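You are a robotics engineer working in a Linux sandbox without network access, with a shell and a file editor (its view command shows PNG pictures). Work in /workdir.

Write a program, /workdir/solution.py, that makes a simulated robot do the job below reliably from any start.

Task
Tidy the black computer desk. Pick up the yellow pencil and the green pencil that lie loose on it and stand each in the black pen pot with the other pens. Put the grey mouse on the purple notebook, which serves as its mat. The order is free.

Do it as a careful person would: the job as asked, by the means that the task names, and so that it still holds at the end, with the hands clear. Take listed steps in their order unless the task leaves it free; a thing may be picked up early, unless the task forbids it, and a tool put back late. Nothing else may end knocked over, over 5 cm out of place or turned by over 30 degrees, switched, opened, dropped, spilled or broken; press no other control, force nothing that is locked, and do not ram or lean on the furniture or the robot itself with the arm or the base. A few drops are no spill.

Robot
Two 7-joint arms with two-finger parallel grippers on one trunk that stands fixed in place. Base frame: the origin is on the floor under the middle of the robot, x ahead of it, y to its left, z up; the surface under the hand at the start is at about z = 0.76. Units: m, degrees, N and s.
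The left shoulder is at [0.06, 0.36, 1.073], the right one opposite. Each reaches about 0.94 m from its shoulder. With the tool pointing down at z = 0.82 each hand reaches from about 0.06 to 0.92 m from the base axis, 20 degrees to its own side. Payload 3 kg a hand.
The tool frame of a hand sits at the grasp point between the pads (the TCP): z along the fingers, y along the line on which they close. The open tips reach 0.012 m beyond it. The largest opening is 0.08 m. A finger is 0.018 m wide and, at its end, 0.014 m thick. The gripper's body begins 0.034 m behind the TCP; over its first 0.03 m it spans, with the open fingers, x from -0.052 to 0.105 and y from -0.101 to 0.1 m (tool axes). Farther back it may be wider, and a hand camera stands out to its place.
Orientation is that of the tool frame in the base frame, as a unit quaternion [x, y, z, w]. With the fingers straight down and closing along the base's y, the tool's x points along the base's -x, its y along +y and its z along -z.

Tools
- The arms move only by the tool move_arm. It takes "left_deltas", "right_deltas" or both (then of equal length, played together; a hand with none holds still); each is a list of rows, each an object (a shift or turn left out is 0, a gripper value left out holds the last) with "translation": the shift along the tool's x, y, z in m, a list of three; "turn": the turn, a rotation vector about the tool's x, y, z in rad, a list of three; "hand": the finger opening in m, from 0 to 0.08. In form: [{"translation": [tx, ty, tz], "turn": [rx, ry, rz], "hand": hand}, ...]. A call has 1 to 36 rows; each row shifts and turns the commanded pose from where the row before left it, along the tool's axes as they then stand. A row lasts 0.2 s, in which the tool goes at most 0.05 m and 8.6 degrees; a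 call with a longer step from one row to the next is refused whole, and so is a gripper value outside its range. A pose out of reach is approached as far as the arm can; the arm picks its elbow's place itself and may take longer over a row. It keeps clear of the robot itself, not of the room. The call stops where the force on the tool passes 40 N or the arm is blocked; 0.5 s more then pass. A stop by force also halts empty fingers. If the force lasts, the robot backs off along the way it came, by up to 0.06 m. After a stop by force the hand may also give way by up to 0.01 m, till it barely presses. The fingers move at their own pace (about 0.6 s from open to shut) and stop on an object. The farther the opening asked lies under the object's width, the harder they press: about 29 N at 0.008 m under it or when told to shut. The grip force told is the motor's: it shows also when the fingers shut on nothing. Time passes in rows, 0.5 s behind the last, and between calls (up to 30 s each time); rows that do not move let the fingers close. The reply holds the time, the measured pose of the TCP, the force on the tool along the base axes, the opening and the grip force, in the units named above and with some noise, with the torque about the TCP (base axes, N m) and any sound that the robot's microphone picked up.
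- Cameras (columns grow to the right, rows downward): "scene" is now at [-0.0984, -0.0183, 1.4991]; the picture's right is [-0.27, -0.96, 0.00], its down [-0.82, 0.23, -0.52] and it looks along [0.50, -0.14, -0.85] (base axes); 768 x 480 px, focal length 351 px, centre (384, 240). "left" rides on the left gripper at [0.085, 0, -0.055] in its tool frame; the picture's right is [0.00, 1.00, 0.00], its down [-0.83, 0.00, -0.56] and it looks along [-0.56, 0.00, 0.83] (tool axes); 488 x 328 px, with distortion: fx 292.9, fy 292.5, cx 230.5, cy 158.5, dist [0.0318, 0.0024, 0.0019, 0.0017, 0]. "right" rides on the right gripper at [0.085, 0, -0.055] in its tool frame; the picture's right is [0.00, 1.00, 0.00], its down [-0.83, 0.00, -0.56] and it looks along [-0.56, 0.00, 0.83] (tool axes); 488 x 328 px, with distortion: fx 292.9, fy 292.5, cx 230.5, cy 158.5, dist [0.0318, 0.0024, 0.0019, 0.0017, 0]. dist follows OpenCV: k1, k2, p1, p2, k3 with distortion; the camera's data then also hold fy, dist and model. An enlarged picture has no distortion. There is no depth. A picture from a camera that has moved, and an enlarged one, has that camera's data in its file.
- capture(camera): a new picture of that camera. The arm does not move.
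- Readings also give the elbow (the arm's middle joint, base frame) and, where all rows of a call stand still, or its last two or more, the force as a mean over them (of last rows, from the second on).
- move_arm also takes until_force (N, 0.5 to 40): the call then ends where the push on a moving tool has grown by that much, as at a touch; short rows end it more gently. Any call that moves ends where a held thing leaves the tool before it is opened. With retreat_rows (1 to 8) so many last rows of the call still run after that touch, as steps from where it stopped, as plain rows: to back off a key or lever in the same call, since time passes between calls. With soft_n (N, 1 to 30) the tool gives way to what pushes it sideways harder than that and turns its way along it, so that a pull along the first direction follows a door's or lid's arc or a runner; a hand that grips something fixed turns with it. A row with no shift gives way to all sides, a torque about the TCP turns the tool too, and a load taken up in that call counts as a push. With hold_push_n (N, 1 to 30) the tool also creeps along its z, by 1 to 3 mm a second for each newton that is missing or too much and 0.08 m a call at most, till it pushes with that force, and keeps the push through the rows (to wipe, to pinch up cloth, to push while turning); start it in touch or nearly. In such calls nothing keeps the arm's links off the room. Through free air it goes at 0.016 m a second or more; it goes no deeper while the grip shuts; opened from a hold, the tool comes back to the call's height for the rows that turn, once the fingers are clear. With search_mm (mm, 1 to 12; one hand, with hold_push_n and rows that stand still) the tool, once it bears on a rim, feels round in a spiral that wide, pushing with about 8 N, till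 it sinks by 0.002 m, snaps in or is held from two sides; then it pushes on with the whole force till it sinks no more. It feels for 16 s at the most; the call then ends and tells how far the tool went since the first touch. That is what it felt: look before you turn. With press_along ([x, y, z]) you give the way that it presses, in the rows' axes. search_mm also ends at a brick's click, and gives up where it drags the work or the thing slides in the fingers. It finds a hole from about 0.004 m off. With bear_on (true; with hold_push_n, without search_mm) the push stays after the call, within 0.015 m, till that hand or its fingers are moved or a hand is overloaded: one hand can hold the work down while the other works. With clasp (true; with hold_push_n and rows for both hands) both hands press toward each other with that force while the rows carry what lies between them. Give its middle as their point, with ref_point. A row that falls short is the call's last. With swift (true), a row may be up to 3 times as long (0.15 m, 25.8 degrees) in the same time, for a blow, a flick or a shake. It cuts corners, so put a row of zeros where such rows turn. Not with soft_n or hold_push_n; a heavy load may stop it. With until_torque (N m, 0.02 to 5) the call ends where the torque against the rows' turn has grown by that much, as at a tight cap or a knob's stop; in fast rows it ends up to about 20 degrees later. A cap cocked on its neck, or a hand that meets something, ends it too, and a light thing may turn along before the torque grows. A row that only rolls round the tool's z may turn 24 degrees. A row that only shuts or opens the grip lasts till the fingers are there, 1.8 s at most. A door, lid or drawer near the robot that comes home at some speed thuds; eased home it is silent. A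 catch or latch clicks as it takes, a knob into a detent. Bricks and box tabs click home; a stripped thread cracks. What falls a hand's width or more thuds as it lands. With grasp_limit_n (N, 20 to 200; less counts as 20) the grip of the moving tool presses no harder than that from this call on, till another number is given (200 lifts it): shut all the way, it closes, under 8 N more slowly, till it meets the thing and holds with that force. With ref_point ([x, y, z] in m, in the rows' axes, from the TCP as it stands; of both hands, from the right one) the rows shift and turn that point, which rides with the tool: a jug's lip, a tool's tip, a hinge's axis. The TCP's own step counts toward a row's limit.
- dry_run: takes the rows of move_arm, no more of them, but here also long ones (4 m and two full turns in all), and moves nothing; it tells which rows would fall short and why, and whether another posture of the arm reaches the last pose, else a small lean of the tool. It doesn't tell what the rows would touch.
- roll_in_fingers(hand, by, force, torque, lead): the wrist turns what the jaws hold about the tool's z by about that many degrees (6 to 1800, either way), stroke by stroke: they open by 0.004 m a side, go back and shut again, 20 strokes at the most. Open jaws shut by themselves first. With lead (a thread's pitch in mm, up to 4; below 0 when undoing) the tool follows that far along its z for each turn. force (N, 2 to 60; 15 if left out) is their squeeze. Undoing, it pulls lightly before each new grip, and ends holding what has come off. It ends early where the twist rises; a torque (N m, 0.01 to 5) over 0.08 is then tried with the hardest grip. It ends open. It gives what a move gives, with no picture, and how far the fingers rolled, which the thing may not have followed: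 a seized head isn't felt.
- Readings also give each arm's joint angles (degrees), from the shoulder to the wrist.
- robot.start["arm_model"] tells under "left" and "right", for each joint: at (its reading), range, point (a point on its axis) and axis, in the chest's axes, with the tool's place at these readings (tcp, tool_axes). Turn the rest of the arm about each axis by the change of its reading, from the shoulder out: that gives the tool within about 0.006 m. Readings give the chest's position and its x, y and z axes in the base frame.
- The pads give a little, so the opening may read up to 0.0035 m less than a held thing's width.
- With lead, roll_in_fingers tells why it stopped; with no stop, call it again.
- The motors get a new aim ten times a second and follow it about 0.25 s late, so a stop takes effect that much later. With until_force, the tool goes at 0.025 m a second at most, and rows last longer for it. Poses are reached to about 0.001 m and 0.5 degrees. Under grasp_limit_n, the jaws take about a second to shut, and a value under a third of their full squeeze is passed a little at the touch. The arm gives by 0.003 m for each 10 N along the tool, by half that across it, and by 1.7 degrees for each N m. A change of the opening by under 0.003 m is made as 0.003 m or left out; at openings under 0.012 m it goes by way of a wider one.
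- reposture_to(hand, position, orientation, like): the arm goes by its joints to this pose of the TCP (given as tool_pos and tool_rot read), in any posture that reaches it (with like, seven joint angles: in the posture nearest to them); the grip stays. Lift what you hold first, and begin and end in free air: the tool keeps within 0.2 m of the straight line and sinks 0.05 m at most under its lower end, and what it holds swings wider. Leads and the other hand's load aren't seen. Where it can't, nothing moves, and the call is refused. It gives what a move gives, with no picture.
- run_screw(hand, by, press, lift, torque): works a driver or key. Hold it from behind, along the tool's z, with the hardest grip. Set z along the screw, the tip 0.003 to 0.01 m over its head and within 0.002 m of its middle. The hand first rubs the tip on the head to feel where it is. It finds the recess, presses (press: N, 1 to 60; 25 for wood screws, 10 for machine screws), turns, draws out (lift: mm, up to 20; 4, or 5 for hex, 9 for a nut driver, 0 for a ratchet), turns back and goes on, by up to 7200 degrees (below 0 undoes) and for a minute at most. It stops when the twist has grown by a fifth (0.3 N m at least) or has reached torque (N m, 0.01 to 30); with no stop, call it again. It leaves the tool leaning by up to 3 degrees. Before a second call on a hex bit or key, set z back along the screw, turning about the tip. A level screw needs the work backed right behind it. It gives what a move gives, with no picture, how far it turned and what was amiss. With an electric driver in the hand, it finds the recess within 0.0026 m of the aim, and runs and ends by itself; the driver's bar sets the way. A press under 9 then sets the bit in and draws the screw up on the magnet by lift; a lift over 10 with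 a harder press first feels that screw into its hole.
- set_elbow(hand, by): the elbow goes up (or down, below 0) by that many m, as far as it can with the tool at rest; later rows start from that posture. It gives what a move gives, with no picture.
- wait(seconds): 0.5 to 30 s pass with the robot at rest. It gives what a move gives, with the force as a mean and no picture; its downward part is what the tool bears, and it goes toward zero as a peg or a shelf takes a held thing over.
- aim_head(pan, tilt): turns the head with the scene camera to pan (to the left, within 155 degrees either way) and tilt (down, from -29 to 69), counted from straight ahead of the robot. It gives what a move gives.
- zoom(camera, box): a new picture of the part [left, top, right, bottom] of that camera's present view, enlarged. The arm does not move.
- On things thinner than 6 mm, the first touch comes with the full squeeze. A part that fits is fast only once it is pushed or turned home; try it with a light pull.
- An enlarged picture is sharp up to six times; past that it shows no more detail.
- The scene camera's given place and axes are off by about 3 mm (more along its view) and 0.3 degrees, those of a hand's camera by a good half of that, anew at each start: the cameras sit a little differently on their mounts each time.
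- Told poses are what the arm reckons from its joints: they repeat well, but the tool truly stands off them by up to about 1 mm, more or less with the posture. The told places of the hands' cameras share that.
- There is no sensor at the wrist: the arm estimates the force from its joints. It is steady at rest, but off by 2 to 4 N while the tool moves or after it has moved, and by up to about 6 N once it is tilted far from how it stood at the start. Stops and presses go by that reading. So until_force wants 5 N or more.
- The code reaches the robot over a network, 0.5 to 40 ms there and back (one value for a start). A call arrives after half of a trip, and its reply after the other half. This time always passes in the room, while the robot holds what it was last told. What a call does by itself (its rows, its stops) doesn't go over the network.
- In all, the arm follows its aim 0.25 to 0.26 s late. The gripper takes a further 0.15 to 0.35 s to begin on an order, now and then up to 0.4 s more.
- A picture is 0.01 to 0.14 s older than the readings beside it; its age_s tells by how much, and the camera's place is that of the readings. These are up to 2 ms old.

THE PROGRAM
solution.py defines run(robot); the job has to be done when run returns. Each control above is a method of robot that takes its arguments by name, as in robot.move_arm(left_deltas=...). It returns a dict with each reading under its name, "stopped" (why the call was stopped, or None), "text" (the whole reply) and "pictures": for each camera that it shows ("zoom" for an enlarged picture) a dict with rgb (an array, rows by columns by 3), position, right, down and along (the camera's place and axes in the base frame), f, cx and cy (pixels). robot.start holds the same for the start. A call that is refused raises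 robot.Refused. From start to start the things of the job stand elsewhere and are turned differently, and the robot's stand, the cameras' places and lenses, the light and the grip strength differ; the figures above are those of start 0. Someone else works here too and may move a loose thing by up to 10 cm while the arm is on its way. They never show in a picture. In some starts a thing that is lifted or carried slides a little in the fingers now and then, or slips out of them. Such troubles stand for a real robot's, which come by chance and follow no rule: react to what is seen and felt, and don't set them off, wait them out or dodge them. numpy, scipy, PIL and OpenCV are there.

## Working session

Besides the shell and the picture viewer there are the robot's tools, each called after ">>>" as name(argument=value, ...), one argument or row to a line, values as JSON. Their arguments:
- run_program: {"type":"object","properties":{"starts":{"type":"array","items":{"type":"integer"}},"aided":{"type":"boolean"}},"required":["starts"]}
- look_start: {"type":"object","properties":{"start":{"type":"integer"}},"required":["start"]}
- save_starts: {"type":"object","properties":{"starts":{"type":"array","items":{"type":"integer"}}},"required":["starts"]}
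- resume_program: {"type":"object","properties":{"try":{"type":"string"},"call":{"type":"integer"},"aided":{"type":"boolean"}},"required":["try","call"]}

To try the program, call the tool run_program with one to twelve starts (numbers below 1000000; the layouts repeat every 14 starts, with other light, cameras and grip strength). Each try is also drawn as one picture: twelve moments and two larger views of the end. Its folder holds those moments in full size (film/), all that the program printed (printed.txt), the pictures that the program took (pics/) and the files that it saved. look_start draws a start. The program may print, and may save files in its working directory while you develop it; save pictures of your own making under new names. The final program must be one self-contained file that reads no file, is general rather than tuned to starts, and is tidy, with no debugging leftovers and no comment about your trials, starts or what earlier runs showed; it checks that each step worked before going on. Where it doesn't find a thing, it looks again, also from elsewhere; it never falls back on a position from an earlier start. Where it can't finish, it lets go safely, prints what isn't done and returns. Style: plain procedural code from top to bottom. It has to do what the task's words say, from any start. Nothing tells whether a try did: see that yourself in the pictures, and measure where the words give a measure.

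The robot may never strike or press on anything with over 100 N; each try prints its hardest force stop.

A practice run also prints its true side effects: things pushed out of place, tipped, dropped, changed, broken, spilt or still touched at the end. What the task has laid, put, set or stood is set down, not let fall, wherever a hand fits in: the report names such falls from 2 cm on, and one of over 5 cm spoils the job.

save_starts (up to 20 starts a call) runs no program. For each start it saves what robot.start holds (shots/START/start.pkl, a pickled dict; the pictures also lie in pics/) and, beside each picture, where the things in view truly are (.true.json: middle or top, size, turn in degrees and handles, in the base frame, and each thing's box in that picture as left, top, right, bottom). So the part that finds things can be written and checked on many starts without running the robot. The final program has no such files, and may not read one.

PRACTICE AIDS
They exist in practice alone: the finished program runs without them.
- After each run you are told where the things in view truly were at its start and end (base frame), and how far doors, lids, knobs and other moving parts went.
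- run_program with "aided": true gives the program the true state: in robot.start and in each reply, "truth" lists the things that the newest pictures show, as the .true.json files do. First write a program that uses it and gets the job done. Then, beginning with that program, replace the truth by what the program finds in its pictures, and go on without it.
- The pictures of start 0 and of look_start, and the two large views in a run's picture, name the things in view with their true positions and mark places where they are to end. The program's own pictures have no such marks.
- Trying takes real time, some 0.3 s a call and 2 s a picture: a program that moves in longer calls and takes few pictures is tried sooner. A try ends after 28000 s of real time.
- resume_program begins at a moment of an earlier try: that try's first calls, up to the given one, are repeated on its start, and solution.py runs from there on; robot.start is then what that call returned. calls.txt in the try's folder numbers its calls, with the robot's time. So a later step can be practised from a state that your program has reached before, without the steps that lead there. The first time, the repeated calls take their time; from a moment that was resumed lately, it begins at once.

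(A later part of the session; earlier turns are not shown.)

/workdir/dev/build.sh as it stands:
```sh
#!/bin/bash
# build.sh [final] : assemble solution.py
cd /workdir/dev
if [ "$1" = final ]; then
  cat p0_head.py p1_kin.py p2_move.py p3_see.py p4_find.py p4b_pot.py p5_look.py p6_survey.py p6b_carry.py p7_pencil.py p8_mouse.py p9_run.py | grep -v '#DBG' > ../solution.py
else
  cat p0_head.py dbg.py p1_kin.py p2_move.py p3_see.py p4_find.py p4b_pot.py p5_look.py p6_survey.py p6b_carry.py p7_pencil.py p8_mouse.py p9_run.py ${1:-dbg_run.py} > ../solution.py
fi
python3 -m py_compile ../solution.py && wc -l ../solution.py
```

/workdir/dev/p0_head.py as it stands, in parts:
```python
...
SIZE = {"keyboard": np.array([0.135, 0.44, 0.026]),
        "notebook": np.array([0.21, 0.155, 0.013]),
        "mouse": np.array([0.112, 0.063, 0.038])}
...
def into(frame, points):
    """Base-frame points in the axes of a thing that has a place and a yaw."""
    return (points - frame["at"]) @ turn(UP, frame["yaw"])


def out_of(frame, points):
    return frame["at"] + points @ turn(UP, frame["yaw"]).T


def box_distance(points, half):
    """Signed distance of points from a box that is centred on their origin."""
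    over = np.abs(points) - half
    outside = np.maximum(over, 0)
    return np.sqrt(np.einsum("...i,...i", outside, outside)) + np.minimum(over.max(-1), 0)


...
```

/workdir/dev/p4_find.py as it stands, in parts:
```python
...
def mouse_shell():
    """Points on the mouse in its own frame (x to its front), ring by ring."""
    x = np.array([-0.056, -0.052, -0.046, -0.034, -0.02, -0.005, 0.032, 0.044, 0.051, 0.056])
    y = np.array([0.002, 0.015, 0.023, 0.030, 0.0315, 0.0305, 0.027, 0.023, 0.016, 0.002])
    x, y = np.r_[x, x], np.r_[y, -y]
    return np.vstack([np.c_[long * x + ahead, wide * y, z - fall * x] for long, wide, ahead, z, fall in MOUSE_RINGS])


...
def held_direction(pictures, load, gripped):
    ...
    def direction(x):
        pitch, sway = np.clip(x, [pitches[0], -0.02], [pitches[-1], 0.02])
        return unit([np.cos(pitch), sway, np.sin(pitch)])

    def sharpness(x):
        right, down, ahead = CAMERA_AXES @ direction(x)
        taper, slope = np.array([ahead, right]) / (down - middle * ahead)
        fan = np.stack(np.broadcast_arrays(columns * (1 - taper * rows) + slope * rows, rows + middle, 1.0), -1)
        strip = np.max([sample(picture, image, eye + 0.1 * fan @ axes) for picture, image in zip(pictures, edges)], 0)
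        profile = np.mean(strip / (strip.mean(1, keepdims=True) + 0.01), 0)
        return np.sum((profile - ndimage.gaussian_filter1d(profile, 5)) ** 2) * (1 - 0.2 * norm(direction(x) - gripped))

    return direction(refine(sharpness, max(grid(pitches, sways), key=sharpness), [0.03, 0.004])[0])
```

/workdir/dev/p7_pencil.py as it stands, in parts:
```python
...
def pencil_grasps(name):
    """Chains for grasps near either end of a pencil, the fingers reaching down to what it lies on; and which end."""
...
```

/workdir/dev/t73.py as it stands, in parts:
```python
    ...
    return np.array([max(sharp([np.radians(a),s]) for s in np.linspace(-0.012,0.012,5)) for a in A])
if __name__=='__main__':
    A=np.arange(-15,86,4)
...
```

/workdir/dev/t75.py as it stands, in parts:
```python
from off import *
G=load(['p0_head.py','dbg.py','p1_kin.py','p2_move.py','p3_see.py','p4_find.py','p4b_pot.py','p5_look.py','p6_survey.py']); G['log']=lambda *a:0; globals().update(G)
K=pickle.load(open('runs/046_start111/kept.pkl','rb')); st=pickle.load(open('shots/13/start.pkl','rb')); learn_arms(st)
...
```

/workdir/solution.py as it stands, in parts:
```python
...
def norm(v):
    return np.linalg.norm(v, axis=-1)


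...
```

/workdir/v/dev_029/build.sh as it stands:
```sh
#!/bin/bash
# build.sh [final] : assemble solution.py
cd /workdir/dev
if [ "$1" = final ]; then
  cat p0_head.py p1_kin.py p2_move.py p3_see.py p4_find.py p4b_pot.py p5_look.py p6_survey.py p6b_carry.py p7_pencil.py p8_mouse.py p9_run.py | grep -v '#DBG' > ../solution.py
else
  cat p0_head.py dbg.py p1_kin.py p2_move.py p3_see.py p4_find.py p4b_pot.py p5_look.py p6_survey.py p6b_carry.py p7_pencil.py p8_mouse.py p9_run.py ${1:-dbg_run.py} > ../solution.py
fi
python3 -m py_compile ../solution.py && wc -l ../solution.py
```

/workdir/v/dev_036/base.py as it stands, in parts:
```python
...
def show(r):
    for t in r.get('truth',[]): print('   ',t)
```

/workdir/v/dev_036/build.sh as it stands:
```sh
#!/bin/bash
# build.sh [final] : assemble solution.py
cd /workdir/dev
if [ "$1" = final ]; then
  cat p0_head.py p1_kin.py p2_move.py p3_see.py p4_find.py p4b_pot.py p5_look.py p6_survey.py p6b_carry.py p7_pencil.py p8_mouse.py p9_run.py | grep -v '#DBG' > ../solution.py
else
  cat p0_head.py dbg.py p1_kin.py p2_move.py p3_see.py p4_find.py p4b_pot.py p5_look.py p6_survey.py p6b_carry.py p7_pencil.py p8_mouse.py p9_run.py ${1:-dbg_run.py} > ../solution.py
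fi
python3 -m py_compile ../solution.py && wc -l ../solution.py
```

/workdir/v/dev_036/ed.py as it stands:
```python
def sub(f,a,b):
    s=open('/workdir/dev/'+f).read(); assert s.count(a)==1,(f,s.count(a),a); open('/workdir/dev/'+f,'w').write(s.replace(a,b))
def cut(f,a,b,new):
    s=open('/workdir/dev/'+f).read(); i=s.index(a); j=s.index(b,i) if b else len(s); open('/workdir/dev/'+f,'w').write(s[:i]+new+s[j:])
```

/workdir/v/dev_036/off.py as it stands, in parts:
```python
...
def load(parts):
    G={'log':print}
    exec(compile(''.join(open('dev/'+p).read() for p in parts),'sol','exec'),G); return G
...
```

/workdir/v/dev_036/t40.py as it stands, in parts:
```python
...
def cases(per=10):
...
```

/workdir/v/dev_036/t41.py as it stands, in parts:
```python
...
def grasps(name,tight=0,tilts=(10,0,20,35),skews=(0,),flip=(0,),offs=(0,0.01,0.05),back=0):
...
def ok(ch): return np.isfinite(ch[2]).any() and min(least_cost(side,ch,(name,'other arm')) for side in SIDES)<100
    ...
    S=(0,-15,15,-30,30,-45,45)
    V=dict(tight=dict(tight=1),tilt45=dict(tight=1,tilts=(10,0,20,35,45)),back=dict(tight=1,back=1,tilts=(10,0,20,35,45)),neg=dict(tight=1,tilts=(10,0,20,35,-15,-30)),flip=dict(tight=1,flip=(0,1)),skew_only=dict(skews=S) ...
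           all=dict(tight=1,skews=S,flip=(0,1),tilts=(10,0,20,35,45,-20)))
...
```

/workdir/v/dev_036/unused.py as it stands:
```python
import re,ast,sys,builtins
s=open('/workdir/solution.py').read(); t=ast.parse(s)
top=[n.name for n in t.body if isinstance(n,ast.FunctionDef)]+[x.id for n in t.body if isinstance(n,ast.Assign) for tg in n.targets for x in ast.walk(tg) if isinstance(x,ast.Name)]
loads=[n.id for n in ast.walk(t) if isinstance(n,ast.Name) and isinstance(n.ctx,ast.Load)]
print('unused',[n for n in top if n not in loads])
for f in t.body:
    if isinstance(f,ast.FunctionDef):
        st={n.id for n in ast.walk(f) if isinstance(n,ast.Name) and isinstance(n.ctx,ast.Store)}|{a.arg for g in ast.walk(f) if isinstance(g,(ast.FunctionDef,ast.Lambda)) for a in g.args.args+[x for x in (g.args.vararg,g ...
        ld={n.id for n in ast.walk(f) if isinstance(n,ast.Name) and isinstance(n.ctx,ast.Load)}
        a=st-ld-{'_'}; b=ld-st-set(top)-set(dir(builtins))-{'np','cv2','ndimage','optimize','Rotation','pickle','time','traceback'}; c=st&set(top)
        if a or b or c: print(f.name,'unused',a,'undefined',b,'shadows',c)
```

```bash
cd /workdir/dev; python3 - <<'E'
from ed import *
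sub('p4_find.py','''        return np.sum((profile - ndimage.gaussian_filter1d(profile, 5)) ** 2)
''','''        return np.sum((profile - ndimage.gaussian_filter1d(profile, 5)) ** 2) * (1 - 0.2 * norm(direction(x) - gripped))
''')
E
./build.sh final; awk 'length>120' ../solution.py; python3 unused.py; sed -n '/^def held_direction/,/^# ---/p' ../solution.py; ./build.sh
```

```text
1970 ../solution.py
unused ['run']
find_notebook unused set() undefined {'guess'} shadows set()
def held_direction(pictures, load, gripped):
    """The way that a held pencil points, in tool axes, within what it can have slid from the way it was gripped.

    The hand's own pictures show its long edges as a fan of lines, which meet in that direction.
    """
    eye, axes = pictures[0]["position"], CAMERA_AXES @ tool(load["side"])[1].T
    pitches, sways = np.arcsin(gripped[2]) + np.radians(np.arange(-12, 22, 3)), np.linspace(-0.012, 0.012, 5)
    rows, columns, middle = np.linspace(-0.33, 0.42, 125)[:, None], np.linspace(-0.11, 0.11, 265), -0.17
    edges = [norm(cv2.Sobel(blur(np.sqrt(picture["colour"]), 1), cv2.CV_32F, 1, 0, ksize=1))
             * cv2.dilate(blur(likeness(picture, load["name"]), 2), np.ones((1, 31))) for picture in pictures]

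    def direction(x):
        pitch, sway = np.clip(x, [pitches[0], -0.02], [pitches[-1], 0.02])
        return unit([np.cos(pitch), sway, np.sin(pitch)])

    def sharpness(x):
        right, down, ahead = CAMERA_AXES @ direction(x)
        taper, slope = np.array([ahead, right]) / (down - middle * ahead)
        fan = np.stack(np.broadcast_arrays(columns * (1 - taper * rows) + slope * rows, rows + middle, 1.0), -1)
        strip = np.max([sample(picture, image, eye + 0.1 * fan @ axes) for picture, image in zip(pictures, edges)], 0)
        profile = np.mean(strip / (strip.mean(1, keepdims=True) + 0.01), 0)
        return np.sum((profile - ndimage.gaussian_filter1d(profile, 5)) ** 2) * (1 - 0.2 * norm(direction(x) - gripped))

    return direction(refine(sharpness, max(grid(pitches, sways), key=sharpness), [0.03, 0.004])[0])


# ---------------------------------------------------------------- the pot and what stands in it
2047 ../solution.py
```

>>> run_program(
  starts=[111],
  aided=true,
)

```text
start 111: the program ran to its end; ended at 449 s after 266 calls; force stops 0; side effects: none; picture: runs/048_start111/film.png
truly, at the start (base frame, m): pencil middle [0.157, 1.222, 0.764], turned 135.0 degrees; pencil middle [0.323, 0.846, 0.764], turned 130.0 degrees; notebook middle [-0.007, 0.834, 0.766], turned 118.0 degrees
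truly, at the end (base frame, m): pencil middle [-0.005, 1.082, 0.837], turned -168.0 degrees; pen pot middle [-0.016, 1.063, 0.809], turned 45.0 degrees; pencil middle [-0.003, 1.035, 0.85], turned -48.0 degrees; computer mouse middle [-0.058, 1.342, 0.779], turned 154.0 degrees; notebook middle [-0.007, 0.834, 0.766], turned 118.0 degrees
Not done: the mouse does not lie flat on the notebook.
```

```bash
cd /workdir; dev/build.sh final; cp solution.py v/final_049.py; mkdir -p v/dev_049; cp dev/p*.py v/dev_049; grep -n 'log(\|DBG\|truth\|open(' solution.py
```

```text
1970 ../solution.py
728:    picture["light"] = np.log(picture["colour"].mean(2) + 12)
```

>>> run_program(
  starts=[123,124,125,126,127,128,129,130,131,132,133,134],
)

```text
start 123: the program ran to its end; ended at 453 s after 291 calls; force stops 0; side effects: none; picture: runs/049_start123/film.png
truly, at the start (base frame, m): pencil middle [0.325, -0.207, 0.764], turned -90.0 degrees; pen pot middle [0.594, -0.078, 0.809], turned -143.0 degrees; pencil middle [0.539, 0.155, 0.764], turned -91.0 degrees; computer mouse middle [0.589, -0.462, 0.779], turned 88.0 degrees; notebook middle [0.68, 0.195, 0.766], turned -26.0 degrees; pen middle [0.567, -0.068, 0.835], turned -23.0 degrees; marker pen middle [0.608, -0.07, 0.831], turned -36.0 degrees; pen middle [0.62, -0.09, 0.835], turned 153.0 degrees; pen middle [0.571, -0.094, 0.835], turned 39.0 degrees; keyboard middle [0.43, -0.157, 0.773], turned -90.0 degrees
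truly, at the end (base frame, m): pencil middle [0.586, -0.064, 0.835], turned -80.0 degrees; pen pot middle [0.594, -0.078, 0.809], turned -143.0 degrees; pencil middle [0.606, -0.05, 0.848], turned -132.0 degrees; computer mouse middle [0.738, 0.174, 0.792], turned 152.0 degrees; notebook middle [0.735, 0.178, 0.766], turned -28.0 degrees
All done.

start 124: the program ran to its end; ended at 481 s after 298 calls; force stops 0; side effects: none; picture: runs/049_start124/film.png
truly, at the start (base frame, m): pencil middle [0.373, -0.062, 0.764], turned -82.0 degrees; pen pot middle [0.663, -0.102, 0.809], turned 160.0 degrees; pencil middle [0.47, 0.237, 0.764], turned 180.0 degrees; computer mouse middle [0.43, -0.532, 0.779], turned 170.0 degrees; notebook middle [0.75, 0.162, 0.766], turned 95.0 degrees; pen middle [0.667, -0.13, 0.835], turned 96.0 degrees; pen middle [0.637, -0.092, 0.835], turned -18.0 degrees; marker pen middle [0.678, -0.11, 0.831], turned -94.0 degrees; pen middle [0.657, -0.074, 0.835], turned -80.0 degrees; keyboard middle [0.48, -0.023, 0.773], turned -90.0 degrees
truly, at the end (base frame, m): pencil middle [0.659, -0.119, 0.836], turned 101.0 degrees; pen pot middle [0.663, -0.102, 0.809], turned 160.0 degrees; pencil middle [0.638, -0.102, 0.842], turned -28.0 degrees; computer mouse middle [0.747, 0.175, 0.792], turned -67.0 degrees; notebook middle [0.749, 0.172, 0.766], turned 95.0 degrees
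All done.

start 125: the program ran to its end; ended at 447 s after 269 calls; force stops 0; side effects: none; picture: runs/049_start125/film.png
truly, at the start (base frame, m): pencil middle [0.157, 1.222, 0.764], turned 135.0 degrees; pencil middle [0.323, 0.846, 0.764], turned 130.0 degrees; notebook middle [-0.007, 0.834, 0.766], turned 118.0 degrees
truly, at the end (base frame, m): pencil middle [-0.024, 1.093, 0.849], turned -75.0 degrees; pen pot middle [-0.016, 1.063, 0.809], turned 45.0 degrees; pencil middle [-0.001, 1.09, 0.849], turned 38.0 degrees; computer mouse middle [-0.058, 1.342, 0.779], turned 154.0 degrees; notebook middle [-0.007, 0.834, 0.766], turned 118.0 degrees
Not done: the mouse does not lie flat on the notebook.

start 126: the program ran to its end; ended at 861 s after 559 calls; force stops 0; side effects: none; picture: runs/049_start126/film.png
truly, at the start (base frame, m): pencil middle [0.339, 0.008, 0.764], turned 87.0 degrees; pen pot middle [0.559, -0.318, 0.809], turned 8.0 degrees; pencil middle [0.575, 0.171, 0.764], turned -78.0 degrees; computer mouse middle [0.406, -0.498, 0.779], turned -103.0 degrees; notebook middle [0.747, 0.091, 0.766], turned -97.0 degrees; pen middle [0.542, -0.296, 0.835], turned -48.0 degrees; pen middle [0.549, -0.327, 0.824], turned -22.0 degrees; marker pen middle [0.545, -0.313, 0.832], turned -114.0 degrees; pen middle [0.558, -0.298, 0.83], turned -41.0 degrees; keyboard middle [0.43, -0.056, 0.773], turned -90.0 degrees
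truly, at the end (base frame, m): pencil middle [0.554, -0.333, 0.834], turned 69.0 degrees; pen pot middle [0.559, -0.318, 0.809], turned 8.0 degrees; pencil middle [0.568, -0.298, 0.838], turned -65.0 degrees; computer mouse middle [0.746, 0.087, 0.792], turned 102.0 degrees; notebook middle [0.747, 0.091, 0.766], turned -97.0 degrees
All done.

start 127: the program ran to its end; ended at 422 s after 275 calls; force stops 0; side effects: none; picture: runs/049_start127/film.png
truly, at the start (base frame, m): pencil middle [0.325, -0.084, 0.764], turned -90.0 degrees; pen pot middle [0.56, -0.094, 0.809], turned 180.0 degrees; pencil middle [0.365, 0.263, 0.764], turned 177.0 degrees; computer mouse middle [0.555, -0.41, 0.779], turned 115.0 degrees; notebook middle [0.699, 0.194, 0.766], turned -68.0 degrees; pen middle [0.573, -0.119, 0.835], turned 116.0 degrees; pen middle [0.532, -0.093, 0.835], turned 2.0 degrees; pen middle [0.545, -0.07, 0.835], turned -60.0 degrees; marker pen middle [0.577, -0.096, 0.831], turned -73.0 degrees; keyboard middle [0.43, -0.034, 0.773], turned -90.0 degrees
truly, at the end (base frame, m): pencil middle [0.544, -0.122, 0.849], turned 36.0 degrees; pen pot middle [0.56, -0.094, 0.809], turned 180.0 degrees; pencil middle [0.56, -0.062, 0.849], turned -62.0 degrees; computer mouse middle [0.644, 0.169, 0.792], turned -169.0 degrees; notebook middle [0.699, 0.194, 0.766], turned -68.0 degrees
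All done.

start 128: the program ran to its end; ended at 317 s after 206 calls; force stops 0; side effects: none; picture: runs/049_start128/film.png
truly, at the start (base frame, m): pencil middle [0.275, -0.127, 0.764], turned -90.0 degrees; pen pot middle [0.529, -0.043, 0.809], turned -17.0 degrees; pencil middle [0.35, 0.273, 0.764], turned 67.0 degrees; computer mouse middle [0.367, -0.388, 0.779], turned -12.0 degrees; notebook middle [0.618, 0.228, 0.766], turned -130.0 degrees; pen middle [0.537, -0.071, 0.835], turned 103.0 degrees; pen middle [0.556, -0.052, 0.835], turned 165.0 degrees; marker pen middle [0.514, -0.036, 0.831], turned 90.0 degrees; pen middle [0.523, -0.016, 0.835], turned -81.0 degrees; keyboard middle [0.38, -0.077, 0.773], turned -90.0 degrees
truly, at the end (base frame, m): pencil middle [0.516, -0.05, 0.835], turned 37.0 degrees; pen pot middle [0.529, -0.043, 0.809], turned -17.0 degrees; pencil middle [0.523, -0.063, 0.839], turned 66.0 degrees; computer mouse middle [0.617, 0.225, 0.792], turned 71.0 degrees; notebook middle [0.618, 0.228, 0.766], turned -130.0 degrees
All done.

start 129: the program ran to its end; ended at 323 s after 211 calls; force stops 0; side effects: none; picture: runs/049_start129/film.png
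truly, at the start (base frame, m): pencil middle [0.372, 0.056, 0.764], turned 83.0 degrees; pen pot middle [0.61, -0.074, 0.809], turned 76.0 degrees; pencil middle [0.544, 0.39, 0.764], turned 5.0 degrees; computer mouse middle [0.458, -0.315, 0.779], turned -164.0 degrees; notebook middle [0.783, 0.289, 0.766], turned -124.0 degrees; pen middle [0.61, -0.083, 0.823], turned 150.0 degrees; marker pen middle [0.627, -0.079, 0.83], turned -155.0 degrees; pen middle [0.601, -0.076, 0.823], turned 61.0 degrees; pen middle [0.608, -0.063, 0.823], turned -16.0 degrees; keyboard middle [0.48, 0.073, 0.773], turned -90.0 degrees
truly, at the end (base frame, m): pencil middle [0.587, -0.079, 0.839], turned -122.0 degrees; pen pot middle [0.61, -0.074, 0.809], turned 76.0 degrees; pencil middle [0.612, -0.096, 0.838], turned 144.0 degrees; computer mouse middle [0.781, 0.287, 0.792], turned -84.0 degrees; notebook middle [0.783, 0.289, 0.766], turned -124.0 degrees
All done.

start 130: the program ran to its end; ended at 406 s after 282 calls; force stops 0; side effects: none; picture: runs/049_start130/film.png
truly, at the start (base frame, m): pencil middle [0.275, -0.073, 0.764], turned -99.0 degrees; pen pot middle [0.506, -0.109, 0.809], turned 101.0 degrees; pencil middle [0.432, 0.353, 0.764], turned 70.0 degrees; computer mouse middle [0.447, -0.31, 0.779], turned -116.0 degrees; notebook middle [0.59, 0.142, 0.766], turned -16.0 degrees; pen middle [0.484, -0.127, 0.835], turned 37.0 degrees; pen middle [0.527, -0.09, 0.835], turned -139.0 degrees; marker pen middle [0.507, -0.126, 0.831], turned -153.0 degrees; pen middle [0.502, -0.081, 0.835], turned -77.0 degrees; keyboard middle [0.38, -0.004, 0.773], turned -90.0 degrees
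truly, at the end (base frame, m): pencil middle [0.486, -0.118, 0.838], turned 73.0 degrees; pen pot middle [0.507, -0.109, 0.809], turned 101.0 degrees; pencil middle [0.492, -0.1, 0.835], turned -5.0 degrees; computer mouse middle [0.604, 0.181, 0.792], turned -93.0 degrees; notebook middle [0.59, 0.142, 0.766], turned -16.0 degrees
All done.

start 131: the program ran to its end; ended at 382 s after 261 calls; force stops 0; side effects: none; picture: runs/049_start131/film.png
truly, at the start (base frame, m): pencil middle [0.344, -0.479, 0.764], turned 55.0 degrees; pen pot middle [0.462, -0.684, 0.809], turned 135.0 degrees; pencil middle [0.68, -0.416, 0.764], turned -29.0 degrees; notebook middle [0.698, -0.689, 0.766], turned 34.0 degrees; pen middle [0.443, -0.663, 0.835], turned -43.0 degrees; pen middle [0.468, -0.656, 0.835], turned -105.0 degrees; pen middle [0.454, -0.711, 0.835], turned 71.0 degrees; marker pen middle [0.472, -0.697, 0.831], turned -118.0 degrees; keyboard middle [0.412, -0.549, 0.773], turned -135.0 degrees
truly, at the end (base frame, m): pencil middle [0.446, -0.689, 0.836], turned -166.0 degrees; pen pot middle [0.462, -0.684, 0.809], turned 135.0 degrees; pencil middle [0.454, -0.664, 0.838], turned -83.0 degrees; computer mouse middle [0.699, -0.689, 0.792], turned 155.0 degrees; notebook middle [0.698, -0.689, 0.766], turned 34.0 degrees
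All done.

start 132: the program ran to its end; ended at 382 s after 247 calls; force stops 0; side effects: none; picture: runs/049_start132/film.png
truly, at the start (base frame, m): pencil middle [0.325, -0.132, 0.764], turned -90.0 degrees; pen pot middle [0.559, -0.228, 0.809], turned 76.0 degrees; pencil middle [0.509, 0.214, 0.764], turned -137.0 degrees; computer mouse middle [0.561, -0.432, 0.779], turned -150.0 degrees; notebook middle [0.756, 0.2, 0.766], turned -46.0 degrees; pen middle [0.586, -0.219, 0.835], turned -164.0 degrees; pen middle [0.532, -0.235, 0.835], turned 12.0 degrees; pen middle [0.567, -0.201, 0.835], turned -102.0 degrees; marker pen middle [0.553, -0.244, 0.831], turned -177.0 degrees
truly, at the end (base frame, m): pencil middle [0.535, -0.208, 0.849], turned -32.0 degrees; pen pot middle [0.559, -0.228, 0.809], turned 76.0 degrees; pencil middle [0.567, -0.245, 0.837], turned -94.0 degrees; computer mouse middle [0.762, 0.197, 0.792], turned 174.0 degrees; notebook middle [0.757, 0.2, 0.766], turned -46.0 degrees
All done.

start 133: the program ran to its end; ended at 356 s after 230 calls; force stops 0; side effects: none; picture: runs/049_start133/film.png
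truly, at the start (base frame, m): pencil middle [0.325, -0.178, 0.764], turned -90.0 degrees; pen pot middle [0.56, -0.188, 0.809], turned -180.0 degrees; pencil middle [0.329, 0.134, 0.764], turned -80.0 degrees; computer mouse middle [0.58, -0.488, 0.779], turned 180.0 degrees; notebook middle [0.65, 0.071, 0.766], turned -100.0 degrees; pen middle [0.573, -0.213, 0.835], turned 116.0 degrees; pen middle [0.532, -0.187, 0.835], turned 1.0 degrees; pen middle [0.545, -0.164, 0.835], turned -61.0 degrees; marker pen middle [0.576, -0.19, 0.831], turned -74.0 degrees; keyboard middle [0.43, -0.128, 0.773], turned -90.0 degrees; bobbin middle [0.601, -0.752, 0.821], turned 157.0 degrees
truly, at the end (base frame, m): pencil middle [0.551, -0.201, 0.835], turned 63.0 degrees; pen pot middle [0.56, -0.188, 0.809], turned -180.0 degrees; pencil middle [0.561, -0.22, 0.849], turned 85.0 degrees; computer mouse middle [0.631, 0.071, 0.792], turned 59.0 degrees; notebook middle [0.65, 0.071, 0.766], turned -100.0 degrees
All done.

start 134: the program ran to its end; ended at 351 s after 240 calls; force stops 0; side effects: none; picture: runs/049_start134/film.png
truly, at the start (base frame, m): pencil middle [0.32, -0.101, 0.764], turned -96.0 degrees; pen pot middle [0.56, -0.186, 0.809], turned 180.0 degrees; pencil middle [0.525, 0.209, 0.764], turned 77.0 degrees; computer mouse middle [0.409, -0.475, 0.779], turned 35.0 degrees; notebook middle [0.691, 0.176, 0.766], turned -164.0 degrees; pen middle [0.573, -0.211, 0.835], turned 116.0 degrees; pen middle [0.532, -0.185, 0.835], turned 1.0 degrees; marker pen middle [0.576, -0.188, 0.831], turned -74.0 degrees; pen middle [0.544, -0.162, 0.835], turned -61.0 degrees; keyboard middle [0.43, -0.126, 0.773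], turned -90.0 degrees
truly, at the end (base frame, m): pencil middle [0.54, -0.209, 0.849], turned 41.0 degrees; pen pot middle [0.56, -0.186, 0.809], turned 180.0 degrees; pencil middle [0.553, -0.159, 0.845], turned -44.0 degrees; computer mouse middle [0.689, 0.176, 0.792], turned -103.0 degrees; notebook middle [0.691, 0.176, 0.766], turned -164.0 degrees
All done.
```

```bash
cd /workdir; ls runs/049_start123; cat > dev/judge.py <<'E'
# judge.py : end states -> margins
import sys,numpy as np
from off import *
G=load(['p0_head.py','dbg.py','p1_kin.py','p2_move.py','p3_see.py','p4_find.py']); globals().update(G)
def judge(s,p1,pot,p2,m,n):
    nb={'at':np.r_[n[:2],0],'yaw':np.radians(n[2]+90)}; ms={'at':np.r_[m[:2],0],'yaw':np.radians(m[2]+90)}
    mg=-box_distance(into(nb,out_of(ms,mouse_shell()))[:,:2],SIZE['notebook'][:2]/2).max()
    print(s,'pencil middles from pot axis %.0f, %.0f mm, z %.3f %.3f; mouse inside edge by %.0f mm'%(1000*norm(np.subtract(p1[:2],pot)),1000*norm(np.subtract(p2[:2],pot)),p1[2],p2[2],1000*mg))
if __name__=='__main__':
  for r in [(123,(.586,-.064,.835),(.594,-.078),(.606,-.05,.848),(.738,.174,152),(.735,.178,-28)),
(124,(.659,-.119,.836),(.663,-.102),(.638,-.102,.842),(.747,.175,-67),(.749,.172,95)),
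(126,(.554,-.333,.834),(.559,-.318),(.568,-.298,.838),(.746,.087,102),(.747,.091,-97)),
(127,(.544,-.122,.849),(.56,-.094),(.56,-.062,.849),(.644,.169,-169),(.699,.194,-68)),
(128,(.516,-.05,.835),(.529,-.043),(.523,-.063,.839),(.617,.225,71),(.618,.228,-130)),
(129,(.587,-.079,.839),(.61,-.074),(.612,-.096,.838),(.781,.287,-84),(.783,.289,-124)),
(130,(.486,-.118,.838),(.507,-.109),(.492,-.1,.835),(.604,.181,-93),(.59,.142,-16)),
(131,(.446,-.689,.836),(.462,-.684),(.454,-.664,.838),(.699,-.689,155),(.698,-.689,34)),
(132,(.535,-.208,.849),(.559,-.228),(.567,-.245,.837),(.762,.197,174),(.757,.2,-46)),
(133,(.551,-.201,.835),(.56,-.188),(.561,-.22,.849),(.631,.071,59),(.65,.071,-100)),
(134,(.54,-.209,.849),(.56,-.186),(.553,-.159,.845),(.689,.176,-103),(.691,.176,-164))]: judge(*r)
E
python3 dev/judge.py
```

```text
calls.txt
film
film.png
pics
printed.txt
solution.py
123 pencil middles from pot axis 16, 30 mm, z 0.835 0.848; mouse inside edge by 41 mm
124 pencil middles from pot axis 17, 25 mm, z 0.836 0.842; mouse inside edge by 39 mm
126 pencil middles from pot axis 16, 22 mm, z 0.834 0.838; mouse inside edge by 37 mm
127 pencil middles from pot axis 32, 32 mm, z 0.849 0.849; mouse inside edge by 12 mm
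128 pencil middles from pot axis 15, 21 mm, z 0.835 0.839; mouse inside edge by 37 mm
129 pencil middles from pot axis 24, 22 mm, z 0.839 0.838; mouse inside edge by 27 mm
130 pencil middles from pot axis 23, 17 mm, z 0.838 0.835; mouse inside edge by 19 mm
131 pencil middles from pot axis 17, 22 mm, z 0.836 0.838; mouse inside edge by 23 mm
132 pencil middles from pot axis 31, 19 mm, z 0.849 0.837; mouse inside edge by 25 mm
133 pencil middles from pot axis 16, 32 mm, z 0.835 0.849; mouse inside edge by 32 mm
134 pencil middles from pot axis 30, 28 mm, z 0.849 0.845; mouse inside edge by 22 mm
```

View /workdir/runs/049_start123/film.png

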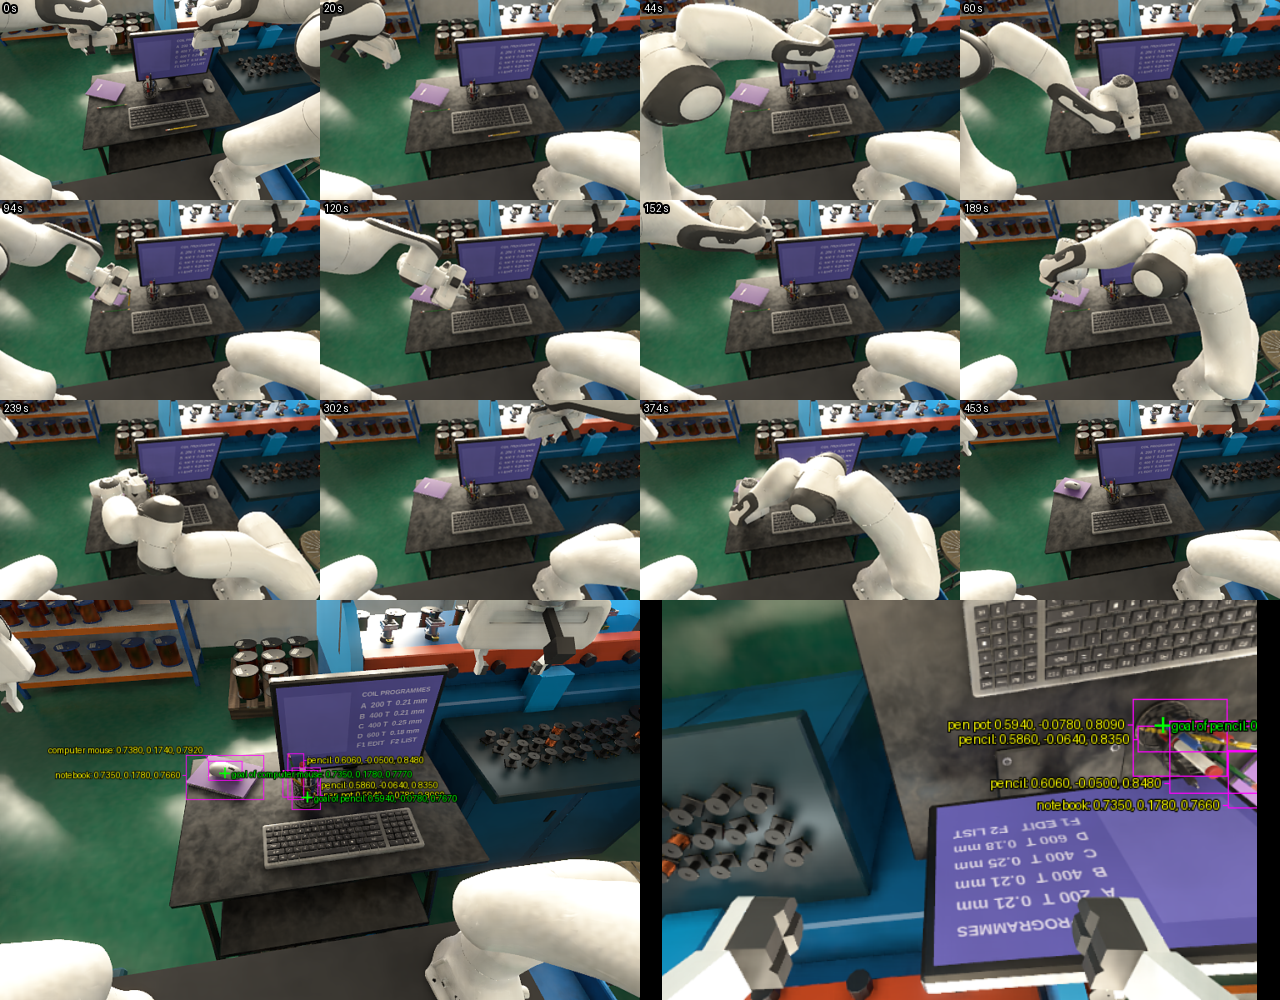

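View /workdir/runs/049_start127/film.png

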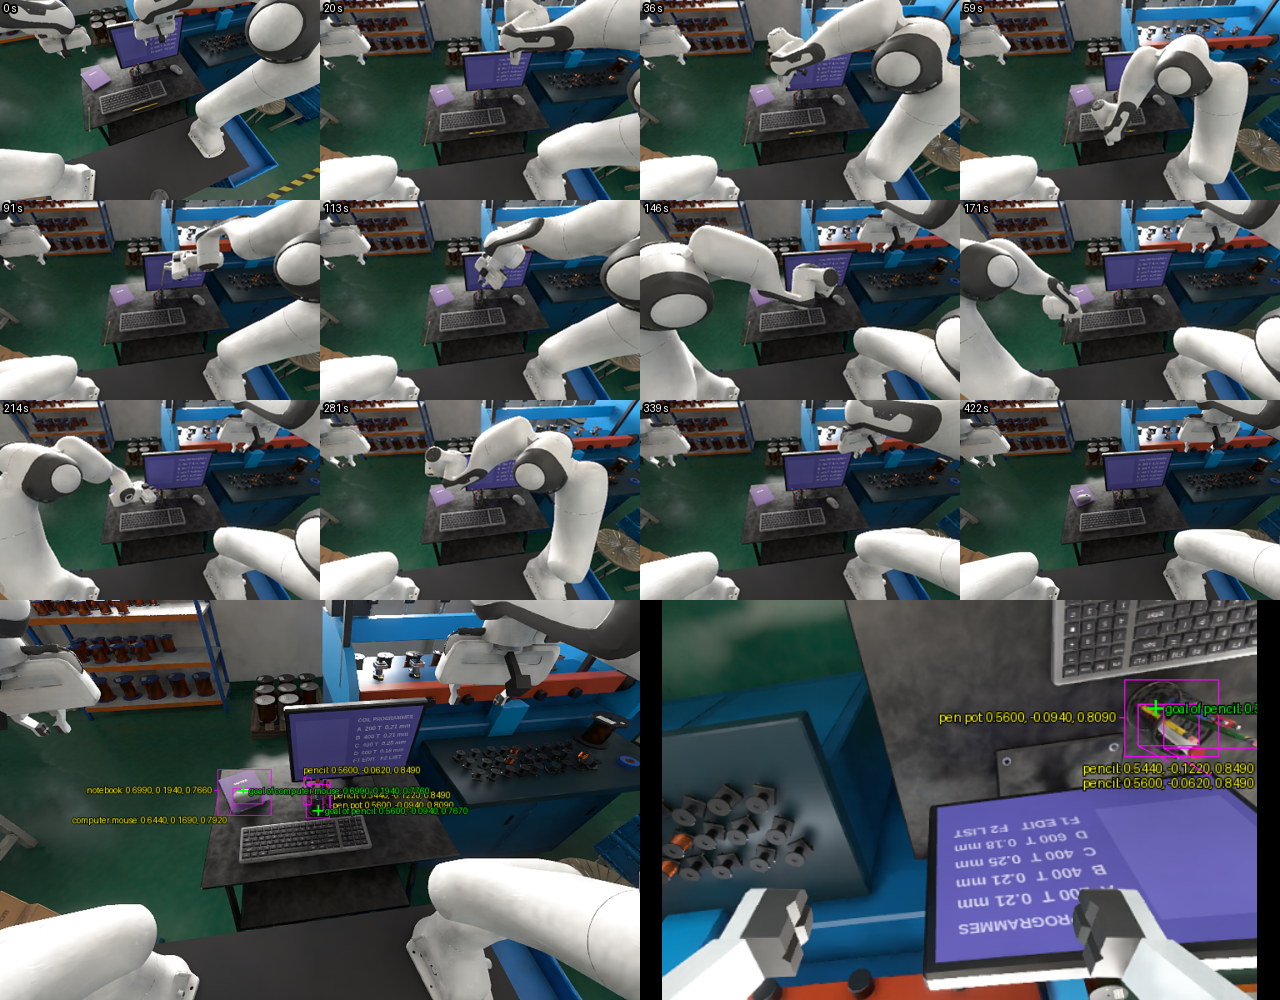

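View /workdir/runs/049_start126/film.png

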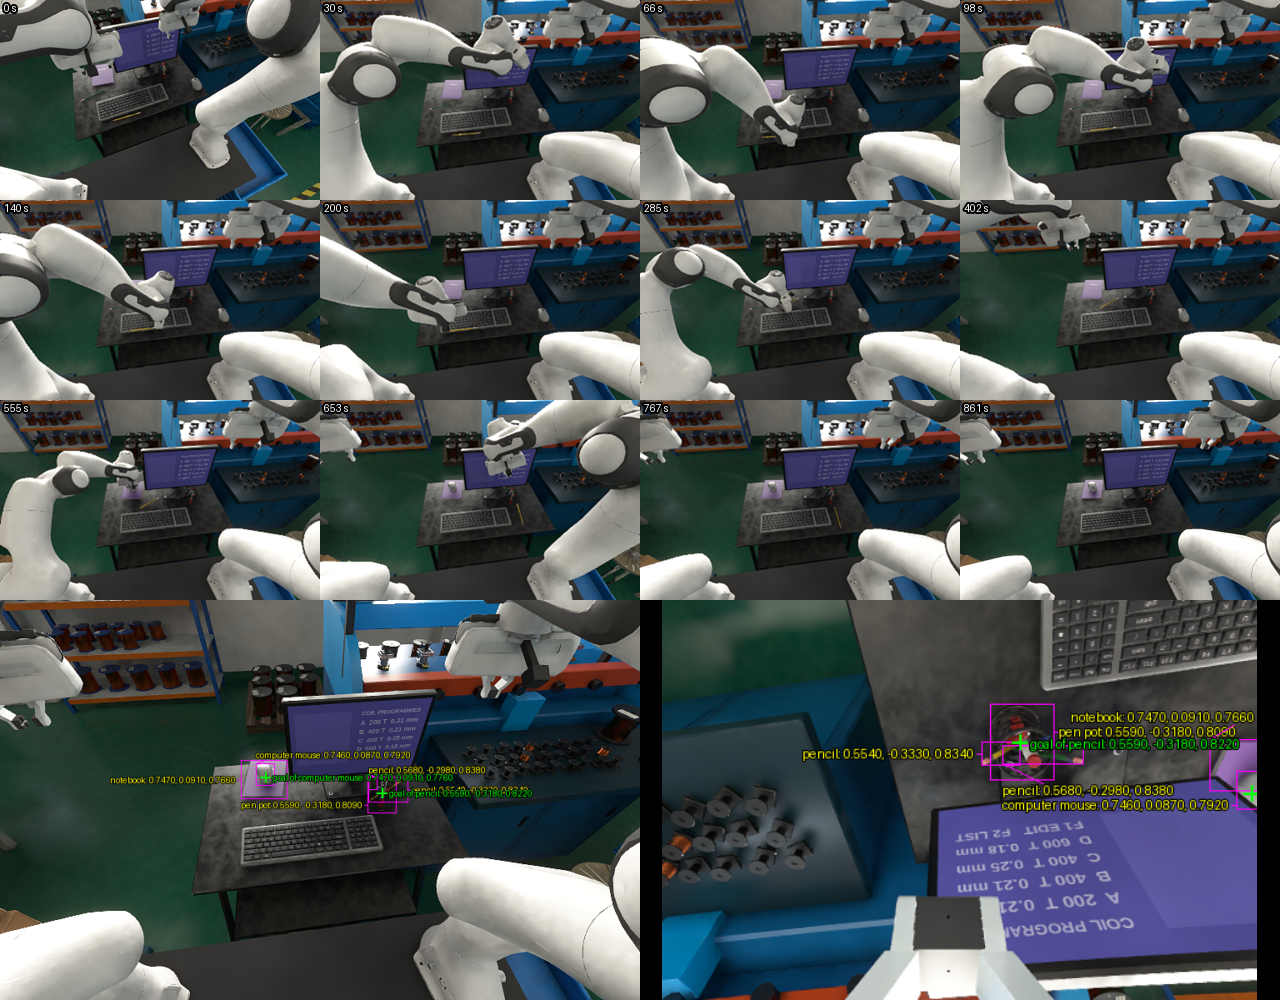

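```bash
cd /workdir; ls runs/049_start126/pics | grep png | wc -l; ls runs/049_start126/pics | grep png | tr '\n' ' ' | cut -c1-1800; echo; awk '{a=$4; if(a==p){n++} else {if(NR>1) printf "%s:%s%s ", t, substr(p,1,4), (n>1?"x" n:""); n=1; t=int($2)} p=a}' runs/049_start126/calls.txt | cut -c1-5000
```

```text
80
000_left.png 000_right.png 000_scene.png 003_scene.png 006_scene.png 007_zoom.png 008_zoom.png 011_right.png 026_zoom.png 031_zoom.png 042_zoom.png 046_zoom.png 050_left.png 053_left.png 057_left.png 061_left.png 075_zoom.png 079_zoom.png 082_zoom.png 095_zoom.png 109_left.png 111_left.png 116_left.png 123_left.png 126_left.png 140_left.png 155_left.png 158_left.png 169_left.png 179_left.png 192_left.png 227_left.png 232_left.png 259_zoom.png 260_zoom.png 261_zoom.png 265_zoom.png 276_zoom.png 279_zoom.png 282_zoom.png 293_zoom.png 306_right.png 316_right.png 320_right.png 361_left.png 365_left.png 368_left.png 383_left.png 384_zoom.png 391_left.png 396_zoom.png 398_zoom.png 401_zoom.png 408_zoom.png 419_right.png 422_right.png 453_zoom.png 459_zoom.png 462_zoom.png 468_zoom.png 475_zoom.png 477_zoom.png 480_zoom.png 492_zoom.png 502_left.png 505_left.png 519_zoom.png 524_zoom.png 526_zoom.png 535_zoom.png 549_left.png 552_left.png 574_zoom.png 575_zoom.png 576_zoom.png 579_zoom.png 592_zoom.png 597_zoom.png 606_zoom.png 609_zoom.png 

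1:movex2 3:capt 6:repo 7:aim_ 7:capt 9:zoomx2 13:repo 13:capt 16:repox11 30:zoom 31:repox4 34:zoom 36:repox8 44:zoom 46:repox2 48:zoom 51:move 53:repo 53:capt 56:repo 58:move 58:capt 60:move 61:repo 61:capt 63:repo 65:move 65:capt 66:movex4 87:repox2 90:wait 92:repox3 96:zoom 97:repox2 99:zoom 101:repox2 102:zoom 104:repox10 115:zoom 118:repox8 130:move 132:repo 132:capt 134:repo 134:capt 137:repox2 141:move 141:capt 142:movex4 151:repo 151:capt 154:repox2 156:capt 158:repox10 173:move 173:capt 174:movex4 183:repox8 192:capt 194:repox2 196:capt 198:move 200:repo 202:movex5 214:repo 214:capt 216:move 218:repo 220:movex5 233:repo 233:capt 236:repox10 249:move 249:capt 250:movex4 268:repox11 278:movex4 288:repox9 300:move 303:repo 303:capt 306:repox3 311:move 311:capt 312:movex4 332:repox20 351:zoomx3 360:movex2 365:zoom 367:movex2 371:repox8 379:zoom 381:repo 381:zoom 383:repox2 385:zoom 387:repox10 398:zoom 402:repox10 430:capt 431:move 434:repox8 443:capt 445:repo 447:move 447:capt 450:movex3 463:repox20 482:movex4 492:repox11 521:capt 522:move 525:repo 525:capt 527:repo 529:move 529:capt 532:movex3 539:repox11 548:capt 548:zoom 549:movex4 559:repo 559:capt 563:repox4 569:zoom 572:repo 572:zoom 574:repox2 575:zoom 577:repox6 583:zoom 585:move 587:repox8 596:capt 598:repo 599:move 599:capt 600:movex4 619:repox17 636:wait 638:repox7 644:zoom 646:repox5 651:zoom 653:repo 653:zoom 655:repox5 659:zoom 662:repox6 672:zoom 674:repo 674:zoom 676:repox2 678:zoom 680:repox10 691:zoom 693:move 695:repox8 703:capt 705:repo 707:move 707:capt 708:movex4 727:repo 729:wait 730:repox6 736:zoom 737:repox4 740:zoom 743:repo 743:zoom 745:repox8 753:zoom 755:repox9 767:move 770:repox2 772:capt 775:repo 776:move 776:capt 777:movex4 793:repox16 808:zoomx3 816:movex2 821:zoom 823:movex2 827:repox10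 838:zoom 839:repox4 842:zoom 844:repox7 851:zoom 853:repox2 855:zoom 
```

```bash
cd /workdir; python3 - <<'E'
import cv2,numpy as np
ims=[]
for n in '053_left 057_left 061_left 109_left 116_left 123_left 126_left 140_left 155_left 158_left 169_left 179_left 192_left 227_left 232_left 419_right 422_right 502_left 505_left 549_left'.split():
    im=cv2.imread(f'runs/049_start126/pics/{n}.png'); im=cv2.resize(im,(366,246)); cv2.putText(im,n,(3,16),0,0.55,(0,255,255),2); ims.append(im)
cv2.imwrite('v/show.png',np.vstack([np.hstack(ims[i:i+4]) for i in range(0,20,4)]))
E
```

```text
(no output)
```

View /workdir/v/show.png

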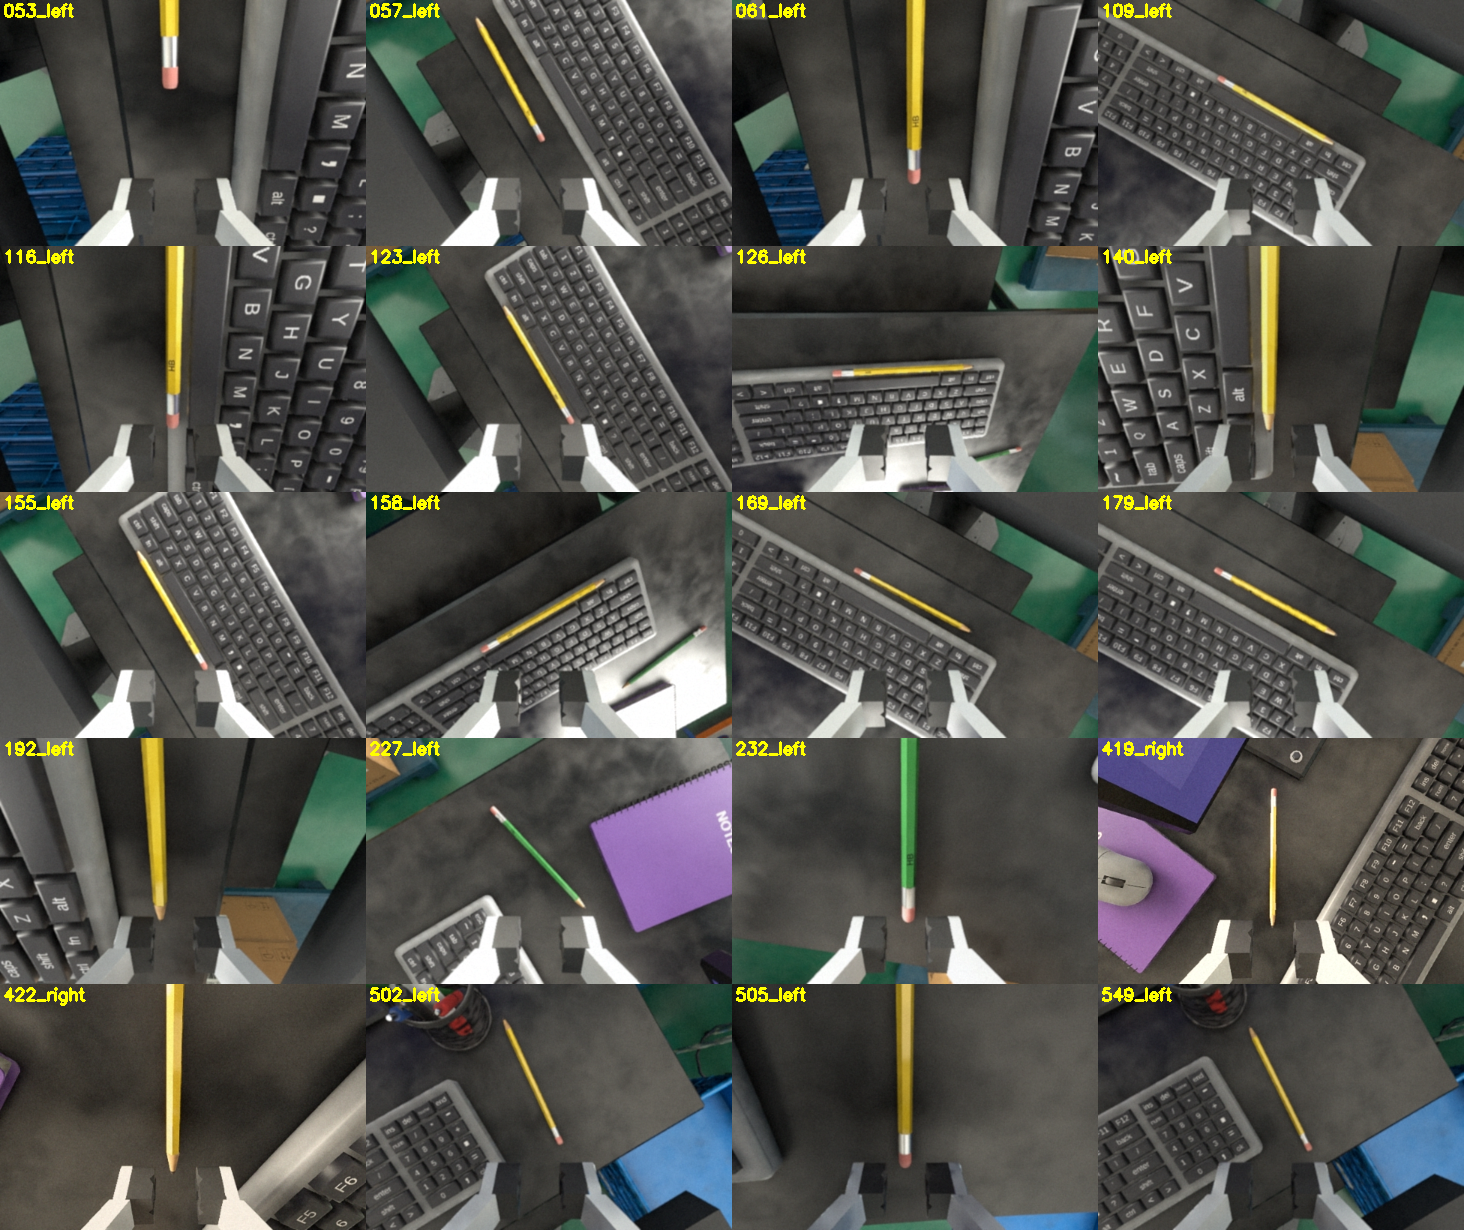

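```bash
cd /workdir; for d in runs/049_*; do echo -n "${d#runs/049_}:$(grep -c wait $d/calls.txt) "; done; echo; cat > dev/t77.py <<'E'
from t41 import *
import time
V=dict(flip=dict(flip=(0,1)),flipneg=dict(flip=(0,1),tilts=(10,0,20,35,45,-20,-35)),tight=dict(tight=1),
  tight_flip=dict(tight=1,flip=(0,1)),tight_flip45=dict(tight=1,flip=(0,1),tilts=(10,0,20,35,45,55)),
  tfb=dict(tight=1,back=1,flip=(0,1),tilts=(10,0,20,35,45,55)),
  all=dict(tight=1,back=1,flip=(0,1),tilts=(10,0,20,35,45,55,-20,-35),offs=(0,0.02,0.05,0.08)))
tot=dict.fromkeys(V,0); N=0; M=0; t=time.time()
for s,n in cases():
    M+=1
    if ok(pencil_grasps(name)[0]): continue
    N+=1
    for k,v in V.items(): tot[k]+=int(ok(grasps(name,**v)))
print(M,N,tot,time.time()-t)
E
sed -i 's/skew_only=dict(skews=S)$/skew_only=dict(skews=S),/' dev/t41.py; timeout 560 python3 dev/t77.py
```

```text
start123:0 start124:2 start125:0 start126:3 start127:1 start128:0 start129:0 start130:0 start131:1 start132:1 start133:0 start134:0 
130 58 {'flip': 1, 'flipneg': 7, 'tight': 5, 'tight_flip': 8, 'tight_flip45': 9, 'tfb': 8, 'all': 10} 72.36223602294922
```

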